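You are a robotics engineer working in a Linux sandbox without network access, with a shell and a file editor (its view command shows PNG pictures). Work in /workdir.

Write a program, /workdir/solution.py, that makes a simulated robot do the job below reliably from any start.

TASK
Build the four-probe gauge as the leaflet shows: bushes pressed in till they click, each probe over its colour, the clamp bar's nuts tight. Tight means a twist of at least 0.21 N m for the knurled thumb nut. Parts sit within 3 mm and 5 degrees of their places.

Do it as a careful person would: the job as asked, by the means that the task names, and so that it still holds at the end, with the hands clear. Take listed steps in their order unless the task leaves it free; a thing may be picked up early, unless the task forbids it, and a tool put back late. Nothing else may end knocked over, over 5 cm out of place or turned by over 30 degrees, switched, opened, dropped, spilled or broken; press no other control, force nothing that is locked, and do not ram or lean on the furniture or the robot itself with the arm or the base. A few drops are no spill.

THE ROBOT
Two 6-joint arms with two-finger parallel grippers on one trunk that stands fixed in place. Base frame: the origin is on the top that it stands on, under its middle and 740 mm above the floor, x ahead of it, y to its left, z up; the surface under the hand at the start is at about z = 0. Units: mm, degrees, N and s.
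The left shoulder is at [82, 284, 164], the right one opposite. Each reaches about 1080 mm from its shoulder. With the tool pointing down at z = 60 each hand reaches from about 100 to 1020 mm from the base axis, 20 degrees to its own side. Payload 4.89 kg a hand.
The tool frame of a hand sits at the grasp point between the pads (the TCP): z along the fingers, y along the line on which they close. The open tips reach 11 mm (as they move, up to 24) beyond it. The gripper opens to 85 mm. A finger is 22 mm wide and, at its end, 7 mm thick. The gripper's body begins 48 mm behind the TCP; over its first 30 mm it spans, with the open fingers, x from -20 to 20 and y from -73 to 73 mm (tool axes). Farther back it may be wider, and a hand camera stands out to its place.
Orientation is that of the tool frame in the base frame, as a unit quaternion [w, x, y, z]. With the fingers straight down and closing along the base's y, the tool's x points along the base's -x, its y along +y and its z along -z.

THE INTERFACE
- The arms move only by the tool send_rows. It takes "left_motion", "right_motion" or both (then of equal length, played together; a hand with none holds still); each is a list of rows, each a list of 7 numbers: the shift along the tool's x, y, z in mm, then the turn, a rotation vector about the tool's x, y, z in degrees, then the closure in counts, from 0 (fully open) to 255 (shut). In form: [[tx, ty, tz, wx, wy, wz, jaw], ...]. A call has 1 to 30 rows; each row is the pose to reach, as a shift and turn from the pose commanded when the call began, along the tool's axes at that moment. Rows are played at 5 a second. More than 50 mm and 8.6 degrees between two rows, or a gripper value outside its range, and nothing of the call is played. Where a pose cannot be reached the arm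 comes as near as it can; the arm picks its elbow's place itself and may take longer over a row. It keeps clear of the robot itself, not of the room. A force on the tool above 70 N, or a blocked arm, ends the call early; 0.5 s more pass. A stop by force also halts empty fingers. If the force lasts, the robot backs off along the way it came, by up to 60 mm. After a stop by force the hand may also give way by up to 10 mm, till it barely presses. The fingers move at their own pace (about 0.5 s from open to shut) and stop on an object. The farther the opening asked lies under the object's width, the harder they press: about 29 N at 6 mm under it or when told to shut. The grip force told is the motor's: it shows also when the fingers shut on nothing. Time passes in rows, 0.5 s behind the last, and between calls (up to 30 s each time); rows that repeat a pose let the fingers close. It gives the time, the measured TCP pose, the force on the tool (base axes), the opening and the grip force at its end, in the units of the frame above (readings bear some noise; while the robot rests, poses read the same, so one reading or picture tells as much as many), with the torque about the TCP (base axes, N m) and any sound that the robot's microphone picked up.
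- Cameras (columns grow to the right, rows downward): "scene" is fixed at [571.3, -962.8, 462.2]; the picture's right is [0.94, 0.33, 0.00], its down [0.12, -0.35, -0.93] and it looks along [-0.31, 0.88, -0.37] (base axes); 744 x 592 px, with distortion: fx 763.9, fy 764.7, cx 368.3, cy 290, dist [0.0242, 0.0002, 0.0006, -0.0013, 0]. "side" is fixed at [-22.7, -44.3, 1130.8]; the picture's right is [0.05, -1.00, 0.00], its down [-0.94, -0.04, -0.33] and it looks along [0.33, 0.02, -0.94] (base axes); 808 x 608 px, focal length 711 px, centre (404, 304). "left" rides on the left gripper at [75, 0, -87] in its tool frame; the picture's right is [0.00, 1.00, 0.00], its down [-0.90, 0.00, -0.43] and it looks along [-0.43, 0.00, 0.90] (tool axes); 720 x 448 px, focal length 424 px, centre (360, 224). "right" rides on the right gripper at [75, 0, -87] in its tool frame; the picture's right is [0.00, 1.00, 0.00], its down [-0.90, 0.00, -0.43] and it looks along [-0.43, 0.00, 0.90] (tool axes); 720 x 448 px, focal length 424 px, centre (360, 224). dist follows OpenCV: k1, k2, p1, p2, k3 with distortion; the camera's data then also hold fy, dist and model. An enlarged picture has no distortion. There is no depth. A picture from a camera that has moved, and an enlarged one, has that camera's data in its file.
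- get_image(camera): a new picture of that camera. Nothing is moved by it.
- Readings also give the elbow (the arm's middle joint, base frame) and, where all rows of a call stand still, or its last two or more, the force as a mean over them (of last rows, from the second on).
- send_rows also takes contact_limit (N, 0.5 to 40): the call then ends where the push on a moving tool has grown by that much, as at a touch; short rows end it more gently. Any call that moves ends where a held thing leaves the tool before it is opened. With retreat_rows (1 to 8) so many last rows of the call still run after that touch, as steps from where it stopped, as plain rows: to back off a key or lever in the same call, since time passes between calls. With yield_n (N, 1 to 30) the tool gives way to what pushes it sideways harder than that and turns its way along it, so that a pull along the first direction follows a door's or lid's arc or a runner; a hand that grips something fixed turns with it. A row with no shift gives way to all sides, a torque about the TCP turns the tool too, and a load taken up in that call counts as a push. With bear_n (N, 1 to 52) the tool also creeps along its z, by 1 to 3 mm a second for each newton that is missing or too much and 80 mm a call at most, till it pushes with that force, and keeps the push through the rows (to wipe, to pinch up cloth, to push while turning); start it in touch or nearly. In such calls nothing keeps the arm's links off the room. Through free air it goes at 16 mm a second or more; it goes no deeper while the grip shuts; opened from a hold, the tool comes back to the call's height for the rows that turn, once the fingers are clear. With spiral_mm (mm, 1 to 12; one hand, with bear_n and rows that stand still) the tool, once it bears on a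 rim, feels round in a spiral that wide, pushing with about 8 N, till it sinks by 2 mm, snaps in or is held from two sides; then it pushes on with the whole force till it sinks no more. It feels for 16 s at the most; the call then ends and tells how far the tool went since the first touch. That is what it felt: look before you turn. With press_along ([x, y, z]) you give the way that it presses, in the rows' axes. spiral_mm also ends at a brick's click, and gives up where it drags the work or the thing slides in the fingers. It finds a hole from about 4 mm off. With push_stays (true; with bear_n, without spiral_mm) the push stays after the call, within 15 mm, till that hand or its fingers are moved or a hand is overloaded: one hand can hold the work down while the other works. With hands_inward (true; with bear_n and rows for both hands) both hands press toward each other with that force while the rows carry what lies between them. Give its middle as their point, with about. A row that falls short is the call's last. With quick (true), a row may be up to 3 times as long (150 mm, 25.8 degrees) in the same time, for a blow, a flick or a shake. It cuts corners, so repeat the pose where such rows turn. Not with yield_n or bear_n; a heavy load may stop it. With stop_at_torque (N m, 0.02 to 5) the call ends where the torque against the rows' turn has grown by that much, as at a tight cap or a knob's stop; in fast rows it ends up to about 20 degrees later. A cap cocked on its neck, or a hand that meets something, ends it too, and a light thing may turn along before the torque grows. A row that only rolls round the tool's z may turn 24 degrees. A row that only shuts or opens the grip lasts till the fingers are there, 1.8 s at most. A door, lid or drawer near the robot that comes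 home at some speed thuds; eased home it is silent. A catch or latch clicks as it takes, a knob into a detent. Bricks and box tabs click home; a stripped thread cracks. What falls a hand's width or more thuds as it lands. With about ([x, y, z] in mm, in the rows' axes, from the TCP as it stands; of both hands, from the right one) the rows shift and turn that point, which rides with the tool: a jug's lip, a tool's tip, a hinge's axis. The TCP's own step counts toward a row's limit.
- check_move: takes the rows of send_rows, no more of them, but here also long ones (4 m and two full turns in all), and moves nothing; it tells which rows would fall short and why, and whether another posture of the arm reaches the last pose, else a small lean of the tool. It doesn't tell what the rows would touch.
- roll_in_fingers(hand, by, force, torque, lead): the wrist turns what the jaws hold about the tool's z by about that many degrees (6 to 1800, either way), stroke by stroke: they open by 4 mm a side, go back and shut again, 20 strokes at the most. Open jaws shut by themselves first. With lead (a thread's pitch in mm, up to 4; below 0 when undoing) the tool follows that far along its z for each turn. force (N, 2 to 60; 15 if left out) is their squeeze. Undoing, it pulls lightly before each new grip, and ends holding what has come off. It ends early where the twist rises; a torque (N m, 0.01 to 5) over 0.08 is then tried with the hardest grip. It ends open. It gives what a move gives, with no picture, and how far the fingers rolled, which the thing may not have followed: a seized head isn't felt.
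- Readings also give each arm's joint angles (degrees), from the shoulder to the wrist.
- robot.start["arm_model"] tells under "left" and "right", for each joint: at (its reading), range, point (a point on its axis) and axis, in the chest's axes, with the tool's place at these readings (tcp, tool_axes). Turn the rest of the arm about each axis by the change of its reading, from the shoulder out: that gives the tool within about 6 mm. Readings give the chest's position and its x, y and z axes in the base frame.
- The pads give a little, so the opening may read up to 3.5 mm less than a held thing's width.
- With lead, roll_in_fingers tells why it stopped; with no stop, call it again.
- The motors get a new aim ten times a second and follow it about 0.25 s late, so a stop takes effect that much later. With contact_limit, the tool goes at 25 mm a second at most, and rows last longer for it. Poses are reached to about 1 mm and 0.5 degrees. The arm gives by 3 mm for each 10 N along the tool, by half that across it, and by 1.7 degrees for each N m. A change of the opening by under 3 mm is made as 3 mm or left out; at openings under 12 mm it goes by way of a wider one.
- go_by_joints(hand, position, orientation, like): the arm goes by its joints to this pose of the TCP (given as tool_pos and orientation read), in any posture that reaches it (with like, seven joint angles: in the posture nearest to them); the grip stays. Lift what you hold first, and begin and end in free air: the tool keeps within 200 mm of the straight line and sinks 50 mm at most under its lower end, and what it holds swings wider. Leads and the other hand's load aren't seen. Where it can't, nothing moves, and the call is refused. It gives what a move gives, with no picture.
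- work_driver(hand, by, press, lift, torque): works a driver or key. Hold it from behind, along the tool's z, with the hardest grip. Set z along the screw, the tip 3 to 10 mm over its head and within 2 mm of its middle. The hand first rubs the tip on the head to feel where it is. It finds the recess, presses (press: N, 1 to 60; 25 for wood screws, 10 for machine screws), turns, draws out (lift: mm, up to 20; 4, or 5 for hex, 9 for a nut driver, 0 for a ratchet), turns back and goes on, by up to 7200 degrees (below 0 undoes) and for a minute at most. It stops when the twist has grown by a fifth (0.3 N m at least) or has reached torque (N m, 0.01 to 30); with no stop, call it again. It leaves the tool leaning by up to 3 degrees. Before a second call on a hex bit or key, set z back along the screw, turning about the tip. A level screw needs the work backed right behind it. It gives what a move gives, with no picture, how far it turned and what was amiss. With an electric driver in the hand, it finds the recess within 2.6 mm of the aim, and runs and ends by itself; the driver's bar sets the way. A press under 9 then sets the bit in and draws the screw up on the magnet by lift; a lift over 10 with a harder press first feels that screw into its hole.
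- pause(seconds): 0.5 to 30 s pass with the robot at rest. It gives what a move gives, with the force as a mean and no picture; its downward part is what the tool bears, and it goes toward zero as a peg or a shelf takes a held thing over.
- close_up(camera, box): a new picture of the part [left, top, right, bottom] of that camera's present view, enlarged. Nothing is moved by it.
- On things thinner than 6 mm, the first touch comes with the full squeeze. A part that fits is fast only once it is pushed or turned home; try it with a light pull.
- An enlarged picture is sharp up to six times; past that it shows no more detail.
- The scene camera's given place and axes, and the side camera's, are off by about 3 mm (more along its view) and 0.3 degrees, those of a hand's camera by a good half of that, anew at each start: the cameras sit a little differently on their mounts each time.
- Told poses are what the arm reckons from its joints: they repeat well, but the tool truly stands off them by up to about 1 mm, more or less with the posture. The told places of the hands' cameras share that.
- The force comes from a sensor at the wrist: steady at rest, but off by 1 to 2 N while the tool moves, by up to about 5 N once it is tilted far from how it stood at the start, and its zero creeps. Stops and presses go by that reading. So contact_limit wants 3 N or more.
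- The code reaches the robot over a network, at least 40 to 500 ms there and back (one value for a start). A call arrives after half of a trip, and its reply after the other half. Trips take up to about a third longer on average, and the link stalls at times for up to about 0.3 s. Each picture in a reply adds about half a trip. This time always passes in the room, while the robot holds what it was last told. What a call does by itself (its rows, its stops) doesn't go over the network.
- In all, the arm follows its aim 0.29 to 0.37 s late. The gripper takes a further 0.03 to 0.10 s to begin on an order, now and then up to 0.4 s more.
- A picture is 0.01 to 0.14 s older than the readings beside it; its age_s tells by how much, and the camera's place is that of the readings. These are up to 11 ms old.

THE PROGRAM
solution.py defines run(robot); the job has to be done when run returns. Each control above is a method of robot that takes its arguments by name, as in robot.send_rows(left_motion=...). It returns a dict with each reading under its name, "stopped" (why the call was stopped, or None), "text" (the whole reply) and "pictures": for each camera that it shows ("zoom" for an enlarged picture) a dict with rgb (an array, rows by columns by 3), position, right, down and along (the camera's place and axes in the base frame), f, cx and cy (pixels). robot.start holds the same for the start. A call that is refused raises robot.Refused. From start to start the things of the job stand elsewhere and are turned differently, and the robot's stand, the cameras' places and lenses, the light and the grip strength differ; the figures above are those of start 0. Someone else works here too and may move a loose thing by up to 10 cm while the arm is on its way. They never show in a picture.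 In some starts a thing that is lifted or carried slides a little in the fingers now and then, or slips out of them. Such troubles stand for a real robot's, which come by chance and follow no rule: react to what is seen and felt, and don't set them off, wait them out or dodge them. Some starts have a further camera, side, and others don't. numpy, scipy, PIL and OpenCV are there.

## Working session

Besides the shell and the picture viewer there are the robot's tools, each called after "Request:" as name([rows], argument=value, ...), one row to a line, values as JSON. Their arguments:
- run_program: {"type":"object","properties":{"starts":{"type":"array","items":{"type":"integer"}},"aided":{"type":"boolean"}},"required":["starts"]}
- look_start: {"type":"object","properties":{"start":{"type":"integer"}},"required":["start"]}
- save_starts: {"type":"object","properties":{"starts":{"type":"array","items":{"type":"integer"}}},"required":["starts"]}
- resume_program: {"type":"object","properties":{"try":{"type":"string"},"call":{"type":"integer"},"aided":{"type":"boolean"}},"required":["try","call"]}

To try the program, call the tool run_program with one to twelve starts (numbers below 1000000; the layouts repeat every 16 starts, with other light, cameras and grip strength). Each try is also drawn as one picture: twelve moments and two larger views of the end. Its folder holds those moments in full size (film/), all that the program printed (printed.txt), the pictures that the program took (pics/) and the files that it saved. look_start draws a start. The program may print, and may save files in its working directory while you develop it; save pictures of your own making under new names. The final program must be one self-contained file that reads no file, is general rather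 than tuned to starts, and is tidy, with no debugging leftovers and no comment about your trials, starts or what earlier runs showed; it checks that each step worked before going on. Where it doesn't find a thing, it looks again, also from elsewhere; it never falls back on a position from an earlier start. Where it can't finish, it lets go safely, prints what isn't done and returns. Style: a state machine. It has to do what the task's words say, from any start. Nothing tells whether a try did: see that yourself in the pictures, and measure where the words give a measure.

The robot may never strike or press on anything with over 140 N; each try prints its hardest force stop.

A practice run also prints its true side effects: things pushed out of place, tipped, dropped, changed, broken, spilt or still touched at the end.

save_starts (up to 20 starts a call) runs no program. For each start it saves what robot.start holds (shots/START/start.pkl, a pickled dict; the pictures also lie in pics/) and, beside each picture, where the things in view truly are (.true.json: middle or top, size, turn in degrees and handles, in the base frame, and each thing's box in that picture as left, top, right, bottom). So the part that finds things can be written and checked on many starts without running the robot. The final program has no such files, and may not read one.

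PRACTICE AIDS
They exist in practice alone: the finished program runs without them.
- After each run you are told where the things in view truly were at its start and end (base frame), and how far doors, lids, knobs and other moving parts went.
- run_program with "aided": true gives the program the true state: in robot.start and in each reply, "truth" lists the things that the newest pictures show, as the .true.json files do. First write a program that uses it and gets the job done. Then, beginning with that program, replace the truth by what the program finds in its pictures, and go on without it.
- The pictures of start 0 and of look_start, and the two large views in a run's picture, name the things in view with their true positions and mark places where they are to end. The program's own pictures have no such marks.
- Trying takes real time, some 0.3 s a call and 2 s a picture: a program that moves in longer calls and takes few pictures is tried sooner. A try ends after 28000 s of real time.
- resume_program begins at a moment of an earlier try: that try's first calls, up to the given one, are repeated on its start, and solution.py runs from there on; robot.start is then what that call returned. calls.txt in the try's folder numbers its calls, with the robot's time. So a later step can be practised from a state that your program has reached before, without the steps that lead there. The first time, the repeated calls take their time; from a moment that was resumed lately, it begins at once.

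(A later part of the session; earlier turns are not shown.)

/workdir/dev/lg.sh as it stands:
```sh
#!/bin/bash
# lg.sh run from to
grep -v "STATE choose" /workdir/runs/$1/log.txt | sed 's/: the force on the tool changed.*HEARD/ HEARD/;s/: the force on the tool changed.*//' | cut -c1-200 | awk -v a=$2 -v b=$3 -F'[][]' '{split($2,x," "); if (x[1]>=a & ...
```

```bash
cd /workdir; cat src/g_job.py
```

```text
# --------------------------------------------------------------------------------------------
# The job
# --------------------------------------------------------------------------------------------

PRESS_FORCES, NUT_TORQUE = (34.0, 40.0), 0.30
MOST_SETBACKS, MOST_SETBACKS_PER_SLOT = 30, 9
# Where a part is tried when it lands on the rim: slacks along and across the camera's line of sight.
SEARCH_PATTERN = np.array([(0, 0), (1, 0), (-1, 0), (0, 1), (0, -1), (2, 0), (-2, 0), (3, 0), (-3, 0)])


class Bench:
    """What is known to be where."""

    def __init__(self):
        self.fixtures, self.loose, self.slots = {}, [], []

    @property
    def frame(self):
        return self.fixtures[FRAME]

    def seated(self, slot):
        return Thing(slot.shape, lifted(self.frame.pose @ slot.seat, -slot.sunk))

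    def fitted(self, but=None):
        return [self.seated(slot) for slot in self.slots if slot.filled and slot is not but]

    def fixed_solids(self, but=None):
        solids = solids_of(thing for thing in self.fixtures.values() if thing is not but)
        leaflet = self.fixtures.get(LEAFLET)
        if not leaflet:
            solids.append(block(0, 400, -1500, 1500, -200, 0).moved(shift(390, 0, 0) @ turn(Y, -62)))
        elif leaflet is not but:
            solids.append(block(-232, 232, 0, 312, -120, 9).moved(leaflet.pose @ LEAFLET_FACE))
        return solids + solids_of(self.fitted(but))

    def solids(self, but=None):
        """Everything on the table but one thing, or but the part in one slot."""
        return self.fixed_solids(but) + solids_of(thing for thing in self.loose if thing is not but)

    def refit(self, thing, views, doubt=ON_TABLE, reaches=(4, 2, 1.2), least=0.4):
        """Corrects the pose of a fixture if it still lies about there; tells whether it does."""
        trial = thing.on_table()
        if fit(trial, views, self.solids(thing), doubt, reaches, 0.3) < least:
            return False
        thing.pose = trial.pose
        return True


class State(enum.Enum):
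    WITHDRAW = enum.auto()
    SURVEY = enum.auto()
    CALIBRATE = enum.auto()
    LIST_PARTS = enum.auto()
    CHOOSE = enum.auto()
    EXAMINE = enum.auto()
    PICK = enum.auto()
    LAY_OUT = enum.auto()
    INSERT = enum.auto()
    CONFIRM = enum.auto()
    PRESS = enum.auto()
    INSPECT = enum.auto()
    TIGHTEN = enum.auto()
    RECOVER = enum.auto()
    FINISH = enum.auto()


class Job:
    """Each state is a method that does its step, checks it and gives the next state."""

    def __init__(self, robot):
        self.body, self.bench = Body(robot), Bench()
        self.planner = Planner(self.body, self.bench)
        self.views, self.calibrated, self.inspected = [], False, False
        self.slot = self.part = self.grip = None
        self.setbacks = self.vain_surveys = self.lay_outs = 0

    def run(self, state=State.WITHDRAW):
        while state:
            try:
                state = getattr(self, state.name.lower())()
            except Trouble as trouble:
                print(f"{state.name.lower()}: {trouble}")
                self.setbacks += 1
                if self.slot:
                    self.slot.setbacks += 1
                if state is State.FINISH:
                    return
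                spent = self.setbacks > MOST_SETBACKS or self.slot and self.slot.setbacks > MOST_SETBACKS_PER_SLOT
                state = State.FINISH if spent else State.RECOVER

    # ----- helpers

    def open_slots(self, shape=None):
        """The empty slots of the step that is due; with a shape, those for that part."""
        due = next(slot for slot in self.bench.slots if not slot.done).shape.kind
        return [slot for slot in self.bench.slots
                if not slot.filled and slot.shape.kind == due and shape in (None, slot.shape)]

    def holder(self):
        return next((arm for arm in self.body.arms if arm.load), None)

    def check_grip(self, arm):
        if not -4.0 < arm.opening - self.grip.width < 2.0 or arm.squeeze < 6:
            name, arm.load = arm.load.shape.name, None
            raise Trouble(f"the {name} is not in the fingers")

    def look_round(self, points, solids, count, height=None, distance=0.0, arms=None):
        """Pictures of some points from different sides."""
        for arm in arms or self.body.nearest_first(points.mean(0)):
            poses = self.planner.viewpoints(arm, points, solids, count, distance)
            if len(poses) == count:
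                views = []
                for pose in poses:
                    self.body.travel(arm, pose, self.bench.solids(), None if arm.load else FULL_OPENING)
                    views.append(self.body.look(arm, points.mean(0), height))
                return views
        raise Trouble("no hand can get a view of the place")

    def follow_frame(self, views):
        if not self.bench.refit(self.bench.frame, views, (2, 2, 0.3, 0, 0, 1), least=0.3):
            raise Trouble("the frame is not where it was")

    def measure_load(self, arm):
        """Finds how the held part sits in the fingers: about as it was taken, unless it has slid."""
        body, solids = self.body, self.bench.solids()
        taken, shape = self.grip.load.moved(arm.pose), arm.load.shape
        if shape is BAR:
            views, doubt = [body.look(arm, at_load=True)], np.array([0.3, 1, 0.7, 2, 0.3, 0.5])
            slides = [shift(0, y, z) for y in (0, -5, 5) for z in (0, -5)]
        else:
            tip = taken.at + shape.tip * taken.axis
            windows = [((taken.at + tip) / 2, shape.top - shape.tip + 40)]
            windows += [(taken.at, 42), (tip, 42)] * (shape.kind == "probe")
            views = [body.look(arm, target, height, True) for target, height in windows]
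            doubt = np.array([0.6, 0.3, 0.6, 0.4, 2, 0])
            slides = [shift(x, 0, z) for x, z in ((0, 0), (4, 0), (-4, 0), (0, 4), (0, -4), (0, -8))]
            slides += [turn(Y, tilt) for tilt in (-24, -16, -8, 8, 16, 24)]
        seen = Thing(shape, taken.pose)
        agreement = fit(seen, views, solids, doubt, (2.5, 1.2, 0.8), 0.01)
        if agreement < 0.5 or np.any(np.greater(gap_between(taken.pose, seen.pose), (1.5, 4))):
            for slide in slides:
                slid = Thing(shape, taken.pose @ slide)
                score = fit(slid, views, solids, 3 * doubt, (3, 1.5, 0.8), 0.01)
                score -= 0.012 * np.linalg.norm(slid.at - taken.at)
                if score > max(agreement, 0.35):
                    agreement, seen = score, slid
                    self.grip.load = slid.moved(inverse(arm.pose))
        arm.load = (seen if agreement > 0.3 else taken).moved(inverse(arm.pose))

    def on_stud(self, arm):
        """Whether the stud holds the nut in the fingers from two sides."""
        start, held = lifted(arm.commanded, 0.7), True
        for sign in (1, -1):
            self.body.glide(arm, [start])
            held = held and self.body.creep(arm, shift(*3.6 * sign * self.bench.frame.pose[:3, 0]) @ start, 0.3, 4)
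        self.body.glide(arm, [start])
        return held

    def let_go(self, arm):
        self.body.set_jaw(arm, self.grip.width + RELEASE)
        arm.load = None
        self.body.glide(arm, [lifted(arm.commanded, 20)], 8)
        self.body.rise(arm)

    def depth_in(self, slot, views):
        """How far below its seat the pictures show a slot's part; None if it is not in the slot."""
        seat, solids, results = self.bench.frame.pose @ slot.seat, self.bench.solids(slot), []
        for depth in np.arange(slot.travel, -1, -3.75):
            thing = Thing(slot.shape, lifted(seat, -depth))
            agreement = fit(thing, views, solids, (1, 1, 3, 2, 2, 0), (3, 1.5, 1), 0.3)
            *aside, depth = seat[:3, 3] - thing.at
            if (agreement > 0.4 and np.abs(aside).max() < 2.2 and -2.4 < depth < slot.travel + 3.5
                    and angle_between(thing.axis, Z) < 8):
                results.append((agreement, depth))
        return max(results)[1] if results else None

    def look_into(self, slot):
        """Looks at a slot, if need be from more sides, and gives the depth of its part or None."""
        bench, views = self.bench, []
        arms = sorted(self.body.arms, key=lambda arm: -gap_between(arm.pose, self.body.parking(arm))[0])
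        for count in (1, 2):
            views += self.look_round(bench.seated(slot).skin[::3], bench.solids(slot), count,
                                     None if slot.shape is BAR else 150, arms=arms)
            self.follow_frame(views)
            depth = self.depth_in(slot, views)
            if depth is not None:
                return depth
        return None

    # ----- states

    def withdraw(self):
        """The hands start under the shelf, so they first come straight back."""
        for arm in self.body.arms:
            x, y, z = arm.pose[:3, 3]
            self.body.glide(arm, line_between(arm.commanded, shift(min(x, 350), y, min(z, 300)) @ FINGERS_DOWN, 20))
        return State.SURVEY

    def survey(self):
        """Pictures the whole table and finds the large things on it."""
        body, bench = self.body, self.bench
        self.views = []
        for arm in sorted(body.arms, key=lambda arm: gap_between(arm.pose, body.parking(arm))[0], reverse=True):
            lanes = (330, 170, 20) if arm.side > 0 else (-430, -270, -110)
            poses = [shift(365, y, 250) @ FINGERS_DOWN for y in lanes]
            poses += [shift(280, y, 240) @ FINGERS_DOWN @ turn(Y, 17) for y in lanes[::-1]]
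            for pose in poses:
                if self.vain_surveys:
                    aside = shift(*body.chance.uniform(-60, 60, 2), 0) @ pose @ turn(Z, body.chance.uniform(-90, 90))
                    pose = aside if body.leeway(arm, aside[None], FULL_OPENING, bench.solids())[0] > 3 else pose
                body.travel(arm, raised(pose, FULL_OPENING, arm.load), bench.solids(), None if arm.load else FULL_OPENING)
                self.views.append(body.look(arm))
            if arm.white is None:
                arm.white = table_white(self.views[-len(poses):])
        self.vain_surveys += 1
        bench.loose = []
        for shape in (FRAME, BUSH_BOARD, BAR_BOARD, LEAFLET):
            old = bench.fixtures.get(shape)
            if old and bench.refit(old, self.views):
                continue
            new = find_fixture(shape, self.views, solids_of(thing for thing in bench.fixtures.values() if thing is not old))
            if new and old and new.pose[:3, 0] @ old.pose[:3, 0] < 0 and shape is FRAME:
                new.pose = new.pose @ turn(Z, 180)
            if new:
                bench.fixtures[shape] = new
            elif not old and (shape is FRAME or self.vain_surveys < 3):
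                raise Trouble(f"the {shape.name} is not in the pictures")
        return State.LIST_PARTS if self.calibrated else State.CALIBRATE

    def calibrate(self):
        """Looks at the frame from all round: that tells how the cameras sit, and the probes' colours."""
        bench = self.bench
        for arm in self.body.arms[::-1]:
            views = []
            for side in (-15, 15):
                under_beam = carry(bench.frame.pose, [(x, side, 30) for x in HOLES])
                views += self.look_round(under_beam, bench.solids(), 2, distance=290, arms=[arm])
            self.views += views
            mount, frame = arm.mount, bench.frame.on_table()
            if fit(frame, views, bench.solids(bench.frame), ON_TABLE, (6, 3, 1.5, 1), 0.3, (2, 2, 2.5, 0.2, 0.2, 0.2)) < 0.45:
                arm.mount = mount
                raise Trouble("the frame does not fit the pictures")
            bench.frame.pose = frame.pose
        colours = read_patches(bench.frame, self.views, bench.solids())
        if not colours:
            raise Trouble("the colours on the frame cannot be read")
        bench.slots, self.calibrated = slots_for(colours), True
        for thing in bench.fixtures.values():
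            bench.refit(thing, self.views)
        return State.LIST_PARTS

    def list_parts(self):
        """Finds the parts that are still to be fitted."""
        bench, holder = self.bench, self.holder()
        wanted = [slot.shape for slot in bench.slots if not slot.filled]
        if holder:
            wanted.remove(holder.load.shape)
        if BAR in wanted:
            wanted.remove(BAR)
            bench.loose = list(filter(None, [find_bar(self.views, bench.solids())]))
        bench.loose += find_parts(wanted, self.views, bench.solids())
        self.views = []
        for slot, part in itertools.product(bench.slots, list(bench.loose)):
            if (part.shape is slot.shape and not slot.filled and part.axis[2] > 0.98
                    and np.linalg.norm(part.at - bench.seated(slot).at) < 4):
                slot.filled = True
                bench.loose.remove(part)
        return State.CHOOSE

    def choose(self):
        """Decides what comes next, in the leaflet's order."""
        bench = self.bench
        if self.holder():
            return State.INSERT if self.grip.direct else State.LAY_OUT
        self.slot = next((slot for slot in bench.slots if slot.filled and not slot.done), None)
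        if self.slot:
            return State.CONFIRM
        if all(slot.done for slot in bench.slots):
            return State.FINISH
        slots = self.open_slots()
        if slots[0].shape is BAR and not self.inspected:
            return State.INSPECT
        parts = [part for part in bench.loose if any(part.shape is slot.shape for slot in slots)]
        self.slot = slots[0]
        if not parts:
            tried = [slot for slot in slots if slot.tried]
            if not tried:
                raise Trouble(f"no {slots[0].shape.name} is in the pictures")
            self.slot = min(tried, key=lambda slot: slot.setbacks)
            return State.CONFIRM
        self.vain_surveys, unrest = 0, sum(slot.setbacks for slot in slots)
        self.part = max(parts, key=lambda part: clearance(bench.solids(part), part.at[None] + 8 * Z)
                        + 0.3 * part.at[2] + 15 * unrest * self.body.chance.random())
        self.slot = self.open_slots(self.part.shape)[0]
        return State.EXAMINE

    def examine(self):
        """Measures the chosen part and all that is near it from close by."""
        bench, part = self.bench, self.part
        if part.shape is BAR:
            found = find_bar(self.look_round(part.skin[::9], bench.solids(part), 3), bench.solids(part), part.pose)
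            if not found:
                raise Trouble("the clamp bar is not where it was")
            part.pose = found.pose
            return State.PICK
        head = part.solids[0].skin()
        views = self.look_round(head, bench.solids(part), 3, 130)
        for thing in bench.fixtures.values():
            if clearance(thing.solids, head, enough=60) < 50:
                bench.refit(thing, views, (1, 1, 0.1, 0, 0, 0.3), (2, 1.2))
        near = [other for other in bench.loose if other is not part and other.shape is not BAR
                and np.linalg.norm(other.at - part.at) < 65]
        for thing in [part] + near + [part] * bool(near):
            reach = 40 if thing is part else 12
            found = find_parts([thing.shape], views, bench.solids(thing), thing.at[:2] + [[-reach], [reach]], [thing])
            if found:
                thing.pose = found[0].pose
            elif thing is part:
                raise Trouble(f"the {part.shape.name} is not where it was")
        return State.PICK

    def pick(self):
        body, bench, part = self.body, self.bench, self.part
        self.grip = grip = self.planner.grasp(part, self.open_slots(part.shape), 0.7 * self.slot.setbacks)
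        if not grip:
            raise Trouble(f"the fingers find no room at the {part.shape.name}")
        arm = grip.arm
        body.travel(arm, grip.hover, bench.solids(), grip.opening)
        view = body.look(arm, part.at, None if part.shape is BAR else 100)
        seen = Thing(part.shape, part.pose)
        if (fit(seen, [view], bench.solids(part), (0.7, 0.7, 0.7, 1, 1, 0), (4, 2, 1), 0.01) < 0.3
                or np.linalg.norm(seen.at - part.at) > 3):
            raise Trouble(f"the {part.shape.name} is not where it was")
        goal = shift(*(seen.at - part.at) * (1, 1, 0)) @ grip.pose
        back = shift(*unit(grip.hover[:3, 3] - grip.pose[:3, 3]) * 24) @ goal
        body.glide(arm, [back], 10)
        if body.creep(arm, goal, 1.5, 6):
            if gap_between(arm.pose, goal)[0] > 3:
                raise Trouble(f"the fingers met something beside the {part.shape.name}")
            body.glide(arm, [lifted(arm.commanded, 1.0)])
        body.set_jaw(arm, grip.narrowest - 8)
        grip.width = np.clip(arm.opening, grip.narrowest, grip.width)
        arm.load = self.planner.as_held(seen, arm.pose)
        grip.load = arm.load = arm.load.moved(shift(*(grip.load.at - arm.load.at) * Y))
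        self.check_grip(arm)
        bench.loose.remove(part)
        if body.creep(arm, lifted(arm.commanded, 40), 4, 25):
            raise Trouble(f"the {part.shape.name} does not come up freely")
        body.rise(arm)
        self.check_grip(arm)
        return State.INSERT if grip.direct else State.LAY_OUT

    def lay_out(self):
        """Puts the held part down where it can be taken in a better way."""
        body, bench, arm = self.body, self.bench, self.holder()
        rest = self.planner.lay_out(arm, arm.load, self.grip.width, bench.solids())
        if not rest:
            raise Trouble(f"there is no free place for the {arm.load.shape.name}")
        body.travel(arm, lifted(rest.pose, 20), bench.solids())
        self.check_grip(arm)
        body.creep(arm, rest.pose, 1.5, 5)
        self.part = arm.load.moved(arm.pose)
        bench.loose.append(self.part)
        self.let_go(arm)
        self.lay_outs += 1
        if self.lay_outs > 2:
            raise Trouble(f"the {self.part.shape.name} has been laid out again and again")
        return State.EXAMINE

    def insert(self):
        """Brings the held part over its slot, measures both and lowers it in."""
        body, bench, arm = self.body, self.bench, self.holder()
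        slots, plan = self.open_slots(arm.load.shape), None

        def tool_at(height, aside=(0, 0)):
            pose = lifted(bench.frame.pose @ plan.seat @ inverse(arm.load.pose), height)
            across = unit(pose[:3, 1] * (1, 1, 0))
            return shift(*aside[0] * np.cross(across, Z) + aside[1] * across) @ pose

        for _ in range(3):
            plan = self.planner.placement(arm, arm.load, self.grip.width, slots, bench.solids())
            if not plan:
                self.grip.direct = False
                return State.LAY_OUT
            self.slot, slots = plan.slot, [plan.slot]
            above = raised(tool_at(plan.slot.stroke + 14), arm.opening, arm.load)
            if np.all(np.less(gap_between(arm.commanded, above), (6, 5))) and self.views:
                break
            body.travel(arm, above, bench.solids())
            self.check_grip(arm)
            self.views = [body.look(arm, bench.seated(plan.slot).at)]
            self.follow_frame(self.views)
            self.measure_load(arm)
        views, self.views, stroke = self.views, [], plan.slot.stroke
        entered, plan.slot.tried = min(7.0, stroke / 2, stroke - plan.drop - 2.5), True
        # Where a probe binds it is let go to slide in by itself, since a push would prise its bush loose.
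        push = 4 if plan.slot.shape.kind == "probe" else 10
        body.heard()
        for aside in SEARCH_PATTERN * plan.slot.slack:
            body.glide(arm, [tool_at(stroke + 10)], 15)
            self.check_grip(arm)
            self.follow_frame(views + [body.look(arm, bench.seated(plan.slot).at)])
            self.measure_load(arm)
            body.glide(arm, [tool_at(stroke + 4, aside)], 5, 2)
            touched = body.creep(arm, tool_at(max(stroke - 12, plan.drop - 2), aside), 1.0, 7)
            if not touched and stroke - 12 > plan.drop:
                body.creep(arm, tool_at(plan.drop - 0.5, aside), 1.5, push)
            plan.slot.jammed |= body.heard("pop")
            if (stroke - (arm.pose[2, 3] - tool_at(0)[2, 3]) > entered
                    and (arm.load.shape is not NUT or self.on_stud(arm))):
                break
            body.glide(arm, [lifted(arm.commanded, 6)], 5)
        else:
            self.grip.direct = arm.load.shape is BAR
            raise Trouble(f"the {plan.slot.name} does not go in")
        self.let_go(arm)
        plan.slot.jammed |= body.heard("pop")
        plan.slot.filled, self.lay_outs = True, 0
        return State.CONFIRM

    def confirm(self):
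        """Looks whether the part that was let go sits in its slot."""
        slot = self.slot
        depth = self.look_into(slot)
        slot.filled = depth is not None
        if not slot.filled:
            slot.sunk = 0.0
            raise Trouble(f"the {slot.name} is not in its place")
        slot.sunk = np.clip(depth, 0, slot.sunk)
        if slot.shape is NUT:
            return State.TIGHTEN
        if slot.shape is BUSH or slot.jammed and slot.shape is not BAR:
            return State.PRESS
        slot.done = True
        return State.CHOOSE

    def press(self):
        """Presses a bush home with the shut fingers; if its probe has prised it loose, through that."""
        body, bench, slot = self.body, self.bench, self.slot
        top = carry(bench.frame.pose @ slot.seat, (slot.shape.top - slot.travel) * Z)
        arm, home = self.planner.upright(top, 0, bench.solids(slot))
        body.travel(arm, lifted(home, 7), bench.solids(), 0)
        body.heard()
        for force in PRESS_FORCES:
            body.creep(arm, lifted(home, -18), 1.0, force)
            body.glide(arm, [lifted(home, 7)], 5)
            if body.heard("snap", "click"):
                break
        else:
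            body.creep(arm, lifted(home, -4), 0.5, 4)
            if arm.pose[2, 3] > home[2, 3] + 0.7:
                raise Trouble(f"the {slot.name} did not click")
        slot.sunk, slot.done, slot.jammed = slot.travel, True, False
        body.rise(arm)
        return State.CHOOSE

    def inspect(self):
        """Looks the probes over once more before the bar covers them."""
        bench, self.inspected = self.bench, True
        slots = [slot for slot in bench.slots if slot.shape.kind == "probe"]
        views = self.look_round(np.array([bench.seated(slot).at + 10 * Z for slot in slots]), bench.solids(), 2, 200)
        self.follow_frame(views)
        for slot in slots:
            slot.done = self.depth_in(slot, views) is not None
        return State.CHOOSE

    def tighten(self):
        """Runs a nut down its stud till the twist is reached; one that has jammed is eased first."""
        body, bench, slot, opening = self.body, self.bench, self.slot, 40
        arm, pose = self.planner.upright(bench.seated(slot).at - 3.2 * Z, opening, bench.solids(slot), 60)
        body.travel(arm, lifted(pose, 20), bench.solids(), opening)
        if body.creep(arm, pose, 2.0, 6):
            raise Trouble(f"the fingers met something beside the {slot.name}")
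        depth, tight = slot.sunk, False
        if slot.jammed:
            depth += body.roll(arm, -360, 2 * NUT_TORQUE, THREAD_PITCH)[0]
            body.set_jaw(arm, opening)
        for _ in range(6):
            turns = (slot.travel + 2.5 - depth) / THREAD_PITCH
            if not tight and turns > 0.2:
                advance, tight = body.roll(arm, min(360 * turns, 1800), NUT_TORQUE, THREAD_PITCH)
                depth += advance
                slot.sunk = np.clip(depth, 0, slot.travel)
        body.rise(arm)
        if not tight:
            raise Trouble(f"the {slot.name} did not come tight")
        slot.jammed = depth < slot.travel - 1 and (self.look_into(slot) or 0) < slot.travel - 1
        if slot.jammed:
            raise Trouble(f"the {slot.name} has jammed above the bar")
        slot.sunk, slot.done = slot.travel, True
        return State.CHOOSE

    def recover(self):
        """Frees the hands, keeping a part that is still held, and starts from a fresh look."""
        body = self.body
        for arm in body.arms:
            if arm.load and abs(arm.opening - self.grip.width + 1) > 3:
                arm.load = None
            top = raised(arm.commanded, arm.opening, arm.load)
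            if top[2, 3] > arm.commanded[2, 3] + 2:
                if not arm.load and arm.jaw < arm.opening - 3:
                    body.set_jaw(arm, arm.opening + 5)
                if body.creep(arm, top, 5, 25) and arm.load:
                    self.let_go(arm)
        return State.SURVEY

    def finish(self):
        """Tells what is not done, puts down what is held and takes the hands away."""
        undone = [slot.name for slot in self.bench.slots if not slot.done] if self.bench.slots else ["everything"]
        print("not done: " + ", ".join(undone) if undone else "the gauge is built")
        if self.holder():
            self.lay_out()
        for arm in sorted(self.body.arms, key=lambda arm: arm.pose[2, 3]):
            self.body.park(arm, self.bench.solids())


def run(robot):
    Job(robot).run()
```

```bash
cd /workdir; cat src/c_models.py src/f_plan.py; dev/lg.sh 018_start11 0 9999 | tail -40
```

```text
# --------------------------------------------------------------------------------------------
# Models of the things
# --------------------------------------------------------------------------------------------

BASE_TOP, BEAM_TOP, POST_TOP, STUD_TOP = 12.0, 72.0, 112.0, 134.0
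HOLES, STUDS = (-60.0, -20.0, 20.0, 60.0), (-102.0, 102.0)
BOARD_TOP, BUSH_TOP, THREAD_PITCH = 8.0, 81.0, 1.25
PROBE_LENGTHS = {"red": 62.0, "yellow": 80.0, "green": 68.0, "blue": 74.0}


def lathe(x, y, *rings):
    """Points on rings, each given as (radius, z), round an upright axis."""
    return np.vstack([circle(x, y, radius, z)[1:] for radius, z in rings])


def segment(a, b):
    return np.linspace(a, b, int(np.linalg.norm(np.subtract(b, a)) / 4) + 2)


def sides(x0, x1, y0, y1, z, corner=4.0):
    """The four sides of a level rectangle, without its corners."""
    return ([segment((x0 + corner, y, z), (x1 - corner, y, z)) for y in (y0, y1)]
            + [segment((x, y0 + corner, z), (x, y1 - corner, z)) for x in (x0, x1)])


def slab(half_x, half_y, z0, z1, corner):
    """Points that span a level slab with rounded corners."""
    return np.vstack([lathe(sx * (half_x - corner), sy * (half_y - corner), (corner, z0), (corner, z1))
                      for sx in (-1, 1) for sy in (-1, 1)])


class Shape:
    """What a thing is made of and what shows of it, in its own frame.

    bodies are (colour, points): convex pieces whose outlines show. edges are lines that show.
    marks are (colour, z, rectangles with weights): a coarse top view by which to find the thing.
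    """

    def __init__(self, name, solids, bodies=(), edges=(), marks=()):
        self.name, self.kind = name, name.split()[-1]
        self.solids, self.bodies, self.edges, self.marks = solids, bodies, edges, marks

    def skin(self):
        return np.vstack([solid.skin() for solid in self.solids])


class Part(Shape):
    """A small turned part. Its z runs from the tip to the head, its origin is mid-head.

    sections are (radius, z0, z1), the head first; a bore shows as a ring on an end face.
    """

    def __init__(self, name, colour, sections, bodies, bores=()):
        super().__init__(name, [post(0, 0, *section) for section in sections], bodies,
                         [circle(0, 0, radius, z) for radius, z in bores])
        self.colour, self.sections = colour, sections
        self.tip, self.top = sections[-1][1], sections[0][2]


def probe_shape(colour):
    tip = 9 - PROBE_LENGTHS[colour]
    return Part(f"{colour} probe", colour, [(9, -9, 9), (4, tip, -9)],
                [(colour, lathe(0, 0, (8.2, -9), (9, -8.2), (9, 8), (8, 9))),
                 (None, lathe(0, 0, (1.5, tip), (4, tip + 6), (4, -9)))])


BUSH = Part("bush", "brass", [(11, -4.5, 4.5), (7, -20.5, -4.5)],
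            [("brass", lathe(0, 0, (11, -4.5), (11, 3.9), (10.4, 4.5))),
             ("brass", lathe(0, 0, (6, -20.5), (7, -19.5), (7, -4.5)))])
NUT = Part("nut", "black", [(14, -5.5, 5.5), (9, -9.5, -5.5)],
           [("black", lathe(0, 0, (13.5, -5.5), (13.9, -5.1), (13.9, 5.1), (13.5, 5.5))),
            ("black", lathe(0, 0, (9, -9.5), (9, -5.5)))],
           bores=[(4.3, -9.5), (4.3, 5.5)])
PROBES = {colour: probe_shape(colour) for colour in PROBE_LENGTHS}

BAR = Shape("clamp bar", [block(-116, 116, -13, 13, 0, 8, "red"), block(-25, 25, -10, 10, 8, 34)],
            [("red", slab(116, 13, 0, 8, 4)), (None, slab(24.5, 9.8, 9, 33.6, 2))],
            [circle(x, 0, 4.6, z) for x in STUDS for z in (0, 8)])

FRAME = Shape(
    "frame",
    [block(-125, 125, -45, 45, 0, BASE_TOP), block(-117, 117, -22, 22, 50, BEAM_TOP)]
    + [block(x - 11, x + 11, -18, 18, BASE_TOP, 50) for x in (-100, 100)]
    + [post(x, 0, 8, BEAM_TOP, POST_TOP) for x in STUDS] + [post(x, 0, 4, POST_TOP, STUD_TOP) for x in STUDS],
    [("base", slab(125, 45, 0, BASE_TOP, 6))]
    + [(None, lathe(x, 0, (8, BEAM_TOP), (8, POST_TOP))) for x in STUDS]
    + [(None, lathe(x, 0, (4, POST_TOP), (4, STUD_TOP - 1), (3, STUD_TOP))) for x in STUDS],
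    sides(-117, 117, -22, 22, BEAM_TOP) + sides(-117, 117, -22, 22, 50)
    + [circle(x, 0, 8.3, BEAM_TOP) for x in HOLES],
    [("base", BASE_TOP, [(-1, -140, 140, -60, 60), (1, -125, 125, -45, 45),
                         (2, -125, 125, -45, -20), (2, -125, 125, 20, 45)])])

BUSH_BOARD = Shape(
    "bush board",
    [block(-105, 105, -90, 90, 0, BOARD_TOP), block(-92, 92, 29, 61, BOARD_TOP, 34),
     block(-92, 92, -56, -24, BOARD_TOP, 22)],
    [("board", slab(105, 90, 0, BOARD_TOP, 8))],
    sides(-92, 92, 29, 61, 34) + sides(-92, 92, -56, -24, 22)
    + [circle(x, 45, 4.8, 34, 12) for x in (-72, -24, 24, 72)]
    + [circle(x, -40, 7.5, 22, 16) for x in (-72, -24, 24, 72)],
    [("board", BOARD_TOP, [(-0.3, -120, 120, -105, 105), (0.6, -105, 105, -90, 90)]),
     ("dark", 34, [(-1, -102, 102, 14, 76), (3, -92, 92, 29, 61)]),
     ("dark", 22, [(-1, -102, 102, -71, -9), (3, -92, 92, -56, -24)])])

BAR_BOARD = Shape(
    "bar board",
    [block(-125, 125, -90, 90, 0, BOARD_TOP)] + [block(x - 6, x + 6, 15, 75, BOARD_TOP, 20) for x in (-70, 70)],
    [("board", slab(125, 90, 0, BOARD_TOP, 8))],
    sides(-76, -64, 15, 75, 20, 1) + sides(64, 76, 15, 75, 20, 1),
    [("board", BOARD_TOP, [(-1, -140, 140, -105, 105), (2, -125, 125, -90, 90)]),
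     ("dark", 20, [(8, -76, -64, 15, 75), (8, 64, 76, 15, 75), (-2, -85, 85, -90, 0)])])

LEAFLET_FACE = shift(0, -96, 2.5) @ turn(X, 62)
LEAFLET = Shape(
    "leaflet",
    [block(-210, 210, 0, 300, -120, 2).moved(LEAFLET_FACE)], [],
    [carry(LEAFLET_FACE, edge) for edge in sides(-210, 210, 0, 300, 2)],
    [("line", 3, [(-1, -250, 250, -116, -92), (3, -210, 210, -100, -92)]),
     ("line", 50, [(-0.15, -250, 250, -90, -40), (0.3, -210, 210, -90, -40)]),
     ("base", 42, [(-0.3, 40, 240, -105, -45), (1.0, 65, 200, -88, -62)])])


class Thing:
    """A shape at a pose."""

    def __init__(self, shape, pose):
        self.shape, self.pose = shape, pose

    @property
    def at(self):
        return self.pose[:3, 3]

    @property
    def axis(self):
        return self.pose[:3, 2]

    @property
    def solids(self):
        return [solid.moved(self.pose) for solid in self.shape.solids]

    @property
    def skin(self):
        return carry(self.pose, self.shape.skin)

    def moved(self, pose):
        return Thing(self.shape, pose @ self.pose)

    def on_table(self):
        return self.moved(shift(0, 0, -self.at[2]))


def solids_of(things):
    return [solid for thing in things for solid in thing.solids]


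# --------------------------------------------------------------------------------------------
# Planning looks, grasps and placements
# --------------------------------------------------------------------------------------------

RELEASE = 7.0  # How much wider than a part the fingers open to let it go.
HOVER = 45.0
ASKEW = 9.0  # The awkwardness of a pinch that does not meet a part squarely.
# The tilts in which each kind of part may be put down, with their awkwardness.
RESTS = {"bush": ((84, 0), (100, 0.5), (114, 1), (0, 5), (55, 6), (180, 9)),
         "probe": ((84, 0), (100, 0.5), (114, 1), (55, 9)),
         "nut": ((0, 0), (20, 0.5), (90, 4), (180, 9)),
         "bar": ((0, 0), (93, 9))}


class Slot:
    """A place in the frame for one part.

    The part rests at seat. It enters stroke above that, and may be let go up to drop above it.
    It goes in when it is off by no more than slack. The hand that brings it may lean by up to
    lean and reach below the part's origin by up to overhang. From its seat the part is pressed
    or screwed down by travel, of which it has gone sunk.
    """

    def __init__(self, shape, x, z, stroke, drop, slack, lean, overhang, travel=0.0):
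        self.shape, self.seat, self.travel, self.sunk = shape, shift(x, 0, z), travel, 0.0
        self.stroke, self.drop, self.slack, self.lean, self.overhang = stroke, drop, slack, lean, overhang
        self.tried = self.filled = self.jammed = self.done = False
        self.setbacks = 0

    @property
    def name(self):
        return f"{self.shape.name} at {self.seat[0, 3]:+.0f} mm"


def slots_for(colours):
    """The leaflet's steps, in their order."""
    return ([Slot(BUSH, x, BEAM_TOP + 5.7, 14.8, 8, 1.5, 66, 12, 1.2) for x in HOLES]
            + [Slot(PROBES[colour], x, BUSH_TOP + 9, PROBE_LENGTHS[colour] - 18, 10, 2.2, 66, 17)
               for x, colour in zip(HOLES, colours)]
            + [Slot(BAR, 0, POST_TOP, STUD_TOP - POST_TOP, 0, 1.2, 15, np.inf)]
            + [Slot(NUT, x, STUD_TOP + 3, 6.5, 0, 1.2, 35, 14, 7.5) for x in STUDS])


def squeeze_cost(gap, ample):
    return (np.maximum(ample - gap, 0) / 1.5) ** 2


def swing_cost(arm, poses):
    return np.nan_to_num(np.abs(arm.solve(poses) - arm.angles).max(-1), nan=1e6) / 180


def pinches(part):
    """Ways to pinch a part: line of closing, points that the pads must cover, width, awkwardness."""
    shape, axis = part.shape, part.axis
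    if shape is BAR:
        for sign in (-1, 1):
            yield sign * part.pose[:3, 0], carry(part.pose, [(0, -5, 21), (0, 5, 21)]), 50.0, 0
            yield sign * part.pose[:3, 1], carry(part.pose, [(-5, 0, 21), (5, 0, 21)]), 20.0, 2
        return
    level = pointing(part.at, axis, np.cross(Z, axis) if abs(axis[2]) < 0.999 else None)
    for index, (radius, low, high) in enumerate(shape.sections[:1 if shape is NUT else 2]):
        span = np.array([0.3, 0.7]) * min(high - low, 16) + 1.5 * index
        spots = part.at + np.outer(high - span, axis)
        for roll in range(0, 360, 12):
            yield (level @ turn(Z, roll))[:3, 1], spots, 2.0 * radius, 2.5 * index
    if abs(axis[2]) < 0.45:
        ends = part.at + np.outer((shape.tip, shape.top), axis)
        for across in (axis, -axis, unit(axis * (1, 1, 0)), -unit(axis * (1, 1, 0))):
            yield across, ends, np.ptp(part.skin @ across), 2.0
        for sign, roll in itertools.product((-1, 1), range(0, 360, 45) if shape.kind == "probe" else ()):
            rim = carry(level @ turn(Z, roll), [(5.5, 0, -9), (5.5, 0, 9)])
            if rim[:, 2].mean() > part.at[2] - 1:
                yield sign * axis, rim, 18.0, 2.5
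    if shape.kind != "probe" and abs(axis[2]) < 0.9:
        for across in map(heading, range(0, 360, 12)):
            reach = (part.skin - part.skin.mean(0)) @ across
            middle = part.skin.mean(0) + (reach.min() + reach.max()) / 2 * across
            yield across, middle + np.outer((-4, 4), np.cross(Z, across)), np.ptp(reach), ASKEW


def fit_fingers(tool, spots, width, part, fixed, loose, overhang):
    """Where on the pads a part is best taken, and from what opening: cost, pose and opening."""
    offsets = np.array([(x, 0, depth - tip_reach(width)) for x in (-8, -5, -2, 0, 2, 5, 8) for depth in range(2, 13)])
    poses = np.repeat(tool[None], len(offsets), 0)
    poses[:, :3, 3] = carry(tool, offsets)
    on_pad = carry(inverse(tool), spots) - offsets[:, None]
    cover = np.minimum(PAD_HALF_WIDTH - np.abs(on_pad[..., 0]), tip_reach(width) - on_pad[..., 2]).min(1)
    shut = carry(poses, finger_points(width))
    # The pads give in the grip, and the tips come forward as the fingers close.
    floor_gap = clearance(fixed, carry(poses, finger_points(width - 4)), enough=4)
    usable = (cover > (0.8 if width > 30 else -1.2)) & (floor_gap > 0.9) & (clearance(loose, shut, enough=4) > 0)
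    spare = overhang + ((shut - part.at) @ part.axis).min(1)
    usable &= (clearance(part.solids, shut, enough=4) > -0.4) & (spare > 0)
    if not usable.any():
        return None
    poses, on_pad, options = poses[usable], on_pad[usable].mean(1), []
    base = (0.45 * np.maximum(4.5 - cover[usable], 0) + 0.4 * np.maximum(2 - floor_gap[usable], 0)
            + 0.15 * np.maximum(4 - spare[usable], 0) + 0.02 * np.abs(on_pad[:, 0]) + 0.02 * (tip_reach(width) - on_pad[:, 2]))
    for side in (2.5, 4.0, 6.5):
        if width + 2 * side <= FULL_OPENING:
            fingers = carry(poses, finger_points(width + 2 * side))
            # A hand is stopped by touch on its way down, so gaps below count less than those beside it.
            gap = np.minimum.reduce([clearance(fixed + loose, fingers + 4 * Z, enough=6),
                                     clearance(loose, fingers, enough=6) + 2,
                                     clearance(part.solids, fingers + 3 * Z, enough=6), np.full(len(poses), side)])
            costs = np.where((gap > 0.3) & (clearance(fixed + part.solids, fingers, enough=4) > 0.6),
                             base + squeeze_cost(gap, 5), np.inf)
            options.append((costs.min(), poses[costs.argmin()], width + 2 * side))
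    best = min(options, key=lambda option: option[0], default=None)
    return best if best and np.isfinite(best[0]) else None


class Planner:
    """Chooses poses that the arms can take without touching anything they should not."""

    def __init__(self, body, bench):
        self.body, self.bench = body, bench

    def viewpoints(self, arm, points, solids, count, distance=0.0):
        """Poses at the travelling level from which a hand sees the points from different sides."""
        target, opening = points.mean(0), arm.opening if arm.load else FULL_OPENING
        poses = np.array([turn(Z, yaw) @ FINGERS_DOWN @ turn(Y, pitch)
                          for yaw in np.arange(0, 360, 20) + self.body.chance.uniform(0, 20) for pitch in (-12, 3, 18)])
        cameras = poses @ arm.mount
        heights = raised(poses, opening, arm.load)[:, 2, 3] + cameras[:, 2, 3] + 1
        ways = cameras[:, :3, 2]
        eyes = target - ways * np.maximum((heights - target[2]) / -ways[:, 2], distance)[:, None]
        poses[:, :3, 3] = eyes - cameras[:, :3, 3]
        merit = np.array([1 - hidden(solids, eye, points, -0.6).mean() for eye in eyes]) * 2
        merit[self.body.leeway(arm, poses, opening, solids) < 3] = -np.inf
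        merit -= 0.4 * swing_cost(arm, poses)
        chosen, apart = [], np.full(len(poses), 48.0)
        while len(chosen) < count and np.isfinite(merit.max()):
            best = np.argmax(merit + apart / 30)
            chosen.append(best)
            apart, merit[best] = np.minimum(apart, angle_between(ways, ways[best])), -np.inf
        rolls = arm.solve(poses[chosen])[:, 5]
        order = np.argsort(rolls * (1 if chosen and arm.angles[5] < rolls.mean() else -1))
        return poses[chosen][order]

    def grasp(self, part, slots, unrest):
        """The best way to take a part: to put it in a slot if that can be, else to lay it out better.

        unrest shuffles the choice, so that a grasp that has failed is not just tried again.
        """
        body, shape, solids = self.body, part.shape, self.bench.solids(part)
        near = [solid for solid in solids if solid.distance(part.at) < 130]
        loose = solids_of(other for other in self.bench.loose if other is not part)
        fixed = [TABLE] + [solid for solid in self.bench.fixed_solids() if solid.distance(part.at) < 130]
        ways = []
        for across, spots, width, awkward in pinches(part):
            aside = abs(90 - angle_between(across, Z))
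            for pitch in range(-60, 61, 10) if aside < 30 else ():
                tool = pointing(spots.mean(0), across[2] * across - Z, across) @ turn(Y, pitch)
                lean = angle_between(tool[:3, 2], -part.axis)
                cost = awkward + (aside / 15) ** 2 + (pitch / 50) ** 2
                if not awkward and lean <= slots[0].lean:
                    blind = lean > 22 and tool[:3, 0] @ part.axis > 0 and shape is not BUSH
                    ways.append((cost + (lean / 40) ** 2 + 3 * blind, tool, spots, width, awkward, True))
                ways.append((cost + 5, tool, spots, width, awkward, False))
        options = []
        for rank, arm in enumerate(body.nearest_first(part.at)):
            tools = np.array([tool @ shift(0, 0, 5 - tip_reach(width)) for _, tool, _, width, *_ in ways])
            for way, leeway in zip(ways, body.leeway(arm, tools, 30, near)):
                if leeway > -6:
                    options.append((way[0] + 0.7 * rank + unrest * body.chance.random(), arm) + way[1:])
        best = None
        for cost, arm, tool, spots, width, awkward, direct in sorted(options, key=lambda option: option[0]):
            if best and cost > best.cost:
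                break
            fingers = fit_fingers(tool, spots, width, part, fixed, loose, slots[0].overhang if direct else np.inf)
            if not fingers or best and cost + fingers[0] > best.cost:
                continue
            extra, pose, opening = fingers
            across = pose[:3, 1]
            hover = shift(*HOVER * unit(Z - across[2] * across)) @ pose
            load = self.as_held(part, pose)
            leeway = min(body.access(arm, np.array([pose, hover]), opening, solids, load))
            cost += extra + max(6 - leeway, 0) / 6
            if leeway < 0 or best and cost > best.cost:
                continue
            if direct:
                goal = self.placement(arm, load, width, slots, solids, 0.7)
            else:
                goal = self.lay_out(arm, load, width, solids)
                cost += goal.awkward if goal else 0
            if goal and not (best and cost > best.cost):
                best = SimpleNamespace(cost=cost, arm=arm, pose=pose, hover=hover, opening=opening, width=width,
                                       narrowest=15.0 if awkward == ASKEW else width, load=load, direct=direct)
        return best

    @staticmethod
    def as_held(part, tool):
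        """The part in the tool's frame, squared up by the pads; a turned part gets the tool's y."""
        load = part.moved(inverse(tool))
        if part.shape is not BAR and abs(load.axis[1]) < 0.5:
            load.pose = pointing(load.at, load.axis * (1, 0, 1), Y)
        return load

    def placement(self, arm, load, width, slots, solids, reserve=0.0):
        """The slot and the turn of the hand in which a held part goes in with the most room."""
        best = None
        for slot in slots:
            yaws = (0, 180) if slot.shape is BAR else range(0, 360, 10)
            seats = np.array([slot.seat @ turn(Z, yaw) for yaw in yaws])
            tools = self.bench.frame.pose @ seats @ inverse(load.pose)
            fingers = carry(tools, np.vstack([finger_points(width), finger_points(width + RELEASE)]))
            drops = np.arange(slot.drop + 5.0)
            gaps = np.array([clearance(solids, fingers + drop * Z, enough=6) - reserve for drop in drops])
            first = np.argmax(gaps >= 1.5, 0)
            usable = (gaps.max(0) >= 1.5) & (first <= slot.drop)
            if not usable.any():
                continue
            seats, first, gaps = seats[usable], first[usable], gaps[:, usable]
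            tools = lifted(tools[usable], drops[first])
            leeway = self.body.access(arm, tools, width + RELEASE, solids, load) - 2 * reserve
            costs = (squeeze_cost(gaps[first + 4, np.arange(len(first))], 5) + 0.1 * first
                     + np.maximum(8 - leeway, 0) / 4 + swing_cost(arm, tools))
            k = np.argmin(np.where(leeway >= 0, costs, np.inf))
            if leeway[k] >= 0 and not (best and best.cost <= costs[k]):
                best = SimpleNamespace(cost=costs[k], slot=slot, seat=seats[k], drop=drops[first[k]])
        return best

    def lay_out(self, arm, load, width, solids):
        """A pose in which to put a held part down on the free table, where it is easy to take."""
        shape, rests = load.shape, []
        for tilt, awkward in RESTS[shape.kind]:
            tools = np.array([turn(Y, tilt) @ turn(Z, roll) for roll in range(0, 360, 5)]) @ inverse(load.pose)
            tool = tools[tools[:, 2, 2].argmin()]
            points, radii = hand_cover(width + RELEASE, load)
            low = carry(tool, load.skin)[:, 2].min()
            height = max(0.8 - low, (np.where(radii > 0, HAND_GAP + 1, 0.8) + radii - carry(tool, points)[:, 2]).max())
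            steep = angle_between(tool[:3, 2], -Z)
            if height + low < 5 and steep < 62:
                rests.append((awkward + (steep / 45) ** 2 + (height + low) / 3, lifted(tool, height), awkward))
        if not rests:
            return None
        _, tool, awkward = min(rests, key=lambda rest: rest[0])
        spots = np.array([(x, y, 10.0) for x in range(150, 501, 25) for y in range(-230, 421, 25)])
        robot = TRUNK + [post(*each.shoulder[:2], 120, 0, 200) for each in self.body.arms]
        costs = (np.linalg.norm(spots - arm.pose[:3, 3], axis=1) / 500
                 + np.maximum(110 - clearance(solids + robot, spots[:, None], enough=110), 0) / 15)
        places = np.array([standing(x, y, yaw) for x, y, _ in spots[np.argsort(costs)[:40]] for yaw in range(0, 360, 30)])
        # The part is laid so that the hand can next come at it aslant from its head's end.
        again = shift(0, 0, 12) @ turn(Y, 0 if shape in (NUT, BAR) else 45) @ FINGERS_DOWN @ shift(0, 0, -15)
        leeway = np.minimum.reduce([self.body.access(arm, places @ tool, width + RELEASE, solids, load),
                                    self.body.access(arm, places @ again, 40, solids) + 4,
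                                    clearance(solids + robot, carry(places @ tool, load.skin)) - 8])
        costs = (np.repeat(np.sort(costs)[:40], 12) + np.maximum(10 - leeway, 0) / 5
                 + 0.5 * swing_cost(arm, places @ tool))
        best = np.argmin(np.where(leeway >= 0, costs, np.inf))
        return SimpleNamespace(pose=places[best] @ tool, awkward=awkward) if leeway[best] >= 0 else None

    def upright(self, tips, opening, solids, sweep=0):
        """An arm and its pose with the finger tips straight over a point and room to roll by sweep."""
        yaws = np.arange(0, 360, 10)
        poses = np.array([shift(*tips + tip_reach(opening) * Z) @ turn(Z, yaw) @ FINGERS_DOWN for yaw in yaws])
        gaps = clearance(solids, carry(lifted(poses, 4), finger_points(opening)), enough=8)
        options = []
        for arm in self.body.arms:
            leeway = np.minimum(self.body.access(arm, poses, opening, solids), gaps - 2)
            leeway = np.min([np.roll(leeway, k) for k in range(-sweep // 10, sweep // 10 + 1)], 0)
            away = gap_between(arm.pose, self.body.parking(arm))[0] < 10
            costs = np.where(leeway >= 0, np.maximum(6 - leeway, 0) / 3 + swing_cost(arm, poses) + 3 * away, np.inf)
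            options.append((costs.min(), arm, poses[costs.argmin()]))
        cost, arm, pose = min(options, key=lambda option: option[0])
        if not np.isfinite(cost):
            raise Trouble("no hand can come straight over the place")
        return arm, pose
[ 825   712s]       part 0.26 nut [352.  -47.5  96.6] tilt 159 (err [ 62.3 353.6  82.5] true tilt 0)
[ 825   712s] STATE examine clamp bar at +0 mm
[ 831   723s] STATE pick clamp bar at +0 mm
[ 831   724s]       grasp 0.6s right cost 7.8 direct False w 20.0 open 33.0 tilt 5 lean 33 camside True at [11.29  0.   33.69] tcp [365.7  -38.24  96.26]
[ 834   729s]       fit pick q 0.66 moved [0.4 0.1 0.1] 1.0deg clamp bar [359.5 -47.7  62.7] tilt 33 (err [ 0.4  0.5 -0. ] true tilt 33)
[ 836   732s]     send_rows right {'contact_limit': 6} [365.5, -38.8, 96.2] F [0.1, -0.6, -1.0] gap 32.8 0.0  
[ 837   735s] TROUBLE the clamp bar is not in the fingers
[ 837   735s] STATE recover clamp bar at +0 mm
[ 839   739s]     send_rows right {'contact_limit': 25} [365.6, -38.0, 183.3] F [0.2, -0.7, -1.6] gap 27.2 0.1  
[ 839   739s] STATE survey clamp bar at +0 mm
[ 864   767s]       fit refit q 0.70 moved [0.1 0.  0.4] 0.0deg frame [312.2 -70.6   0.4] tilt 0 (err [-0.8  0.4  0.4] true tilt 0)
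[ 864   767s]       fit refit q 0.62 moved [-0.  -0.1 -0.2] 0.0deg bush board [317.1 179.4  -0.2] tilt 0 (err [-0.9  0.4 -0.2] true tilt 0)
[ 864   767s]       fit refit q 0.60 moved [ 0.  -0.1 -0.3] 0.0deg bar board [ 297.3 -388.8   -0.3] tilt 0 (err [-0.7  0.2 -0.3] true tilt 0)
[ 864   767s]       fit refit q 0.90 moved [ 0.3  0.1 -0.1] 0.1deg leaflet [545.  -92.6  -0.1] tilt 0
[ 864   767s] STATE list_parts clamp bar at +0 mm
[ 864   770s]       part 0.81 nut [ 260.2 -482.2   14.1] tilt 2 (err [ 0.3 -0.2 -3.9] true tilt 0)
[ 864   770s]       part 0.59 nut [ 289.1 -400.7   20.2] tilt 145 (err [1.2 0.1 5.8] true tilt 0)
[ 864   771s] STATE examine clamp bar at +0 mm
[ 871   785s] STATE pick clamp bar at +0 mm
[ 871   785s]       grasp 0.7s left cost 8.3 direct False w 20.0 open 33.0 tilt 4 lean 32 camside True at [11.28  0.   33.7 ] tcp [366.58 -38.43  96.5 ]
[ 876   795s]       fit pick q 0.64 moved [-0.1  0.4 -0.3] 0.4deg clamp bar [359.9 -47.5  62.6] tilt 33 (err [-0.1  0.5 -0.1] true tilt 33)
[ 878   798s]     send_rows left {'contact_limit': 6} [365.9, -37.6, 96.3] F [0.1, 0.2, 0.8] gap 33.2 0.1  
[ 879   801s] TROUBLE the clamp bar is not in the fingers
[ 879   801s] STATE recover clamp bar at +0 mm
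[ 881   805s]     send_rows left {'contact_limit': 25} [366.8, -37.4, 182.9] F [-0.1, 0.6, 0.3] gap 27.2 0.0  
[ 881   805s] STATE survey clamp bar at +0 mm
[ 906   830s]       fit refit q 0.69 moved [-0.  -0.1  0.4] 0.0deg frame [312.1 -70.7   0.4] tilt 0 (err [-0.9  0.3  0.4] true tilt 0)
[ 906   830s]       fit refit q 0.63 moved [ 0.   0.  -0.4] 0.0deg bush board [317.2 179.4  -0.4] tilt 0
[ 906   831s]       fit refit q 0.59 moved [ 0.2 -0.1 -0.3] 0.0deg bar board [ 297.5 -388.8   -0.3] tilt 0 (err [-0.5  0.2 -0.3] true tilt 0)
[ 906   831s]       fit refit q 0.88 moved [ 0.  -0.2 -0.1] 0.0deg leaflet [545.1 -92.8  -0.1] tilt 0
[ 906   831s] STATE list_parts clamp bar at +0 mm
[ 906   833s]       part 0.82 nut [ 260.1 -482.4   13.1] tilt 0 (err [ 0.1 -0.4 -4.9] true tilt 0)
[ 906   834s]       part 0.68 nut [ 288.3 -400.5   18.2] tilt 5 (err [-0.8  0.7  0.2] true tilt 0)
[ 906   835s] STATE examine clamp bar at +0 mm
[ 912   846s] STATE pick clamp bar at +0 mm
[ 912   847s]       grasp 1.3s left cost 8.4 direct False w 20.0 open 33.0 tilt 20 lean 13 camside True at [ 4.57  0.   38.49] tcp [372.35 -35.02  97.08]
[ 917   856s]       fit pick q 0.63 moved [ 0.2  0.3 -0.4] 0.7deg clamp bar [359.8 -46.7  62.1] tilt 33 (err [-0.5  0.7 -0.6] true tilt 33)
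[ 919   859s]     send_rows left {'contact_limit': 6} [372.7, -34.4, 97.0] F [0.0, 0.5, 0.4] gap 32.8 0.0  
[ 920   862s] TROUBLE the clamp bar is not in the fingers
[ 920   862s] STATE finish clamp bar at +0 mm
```

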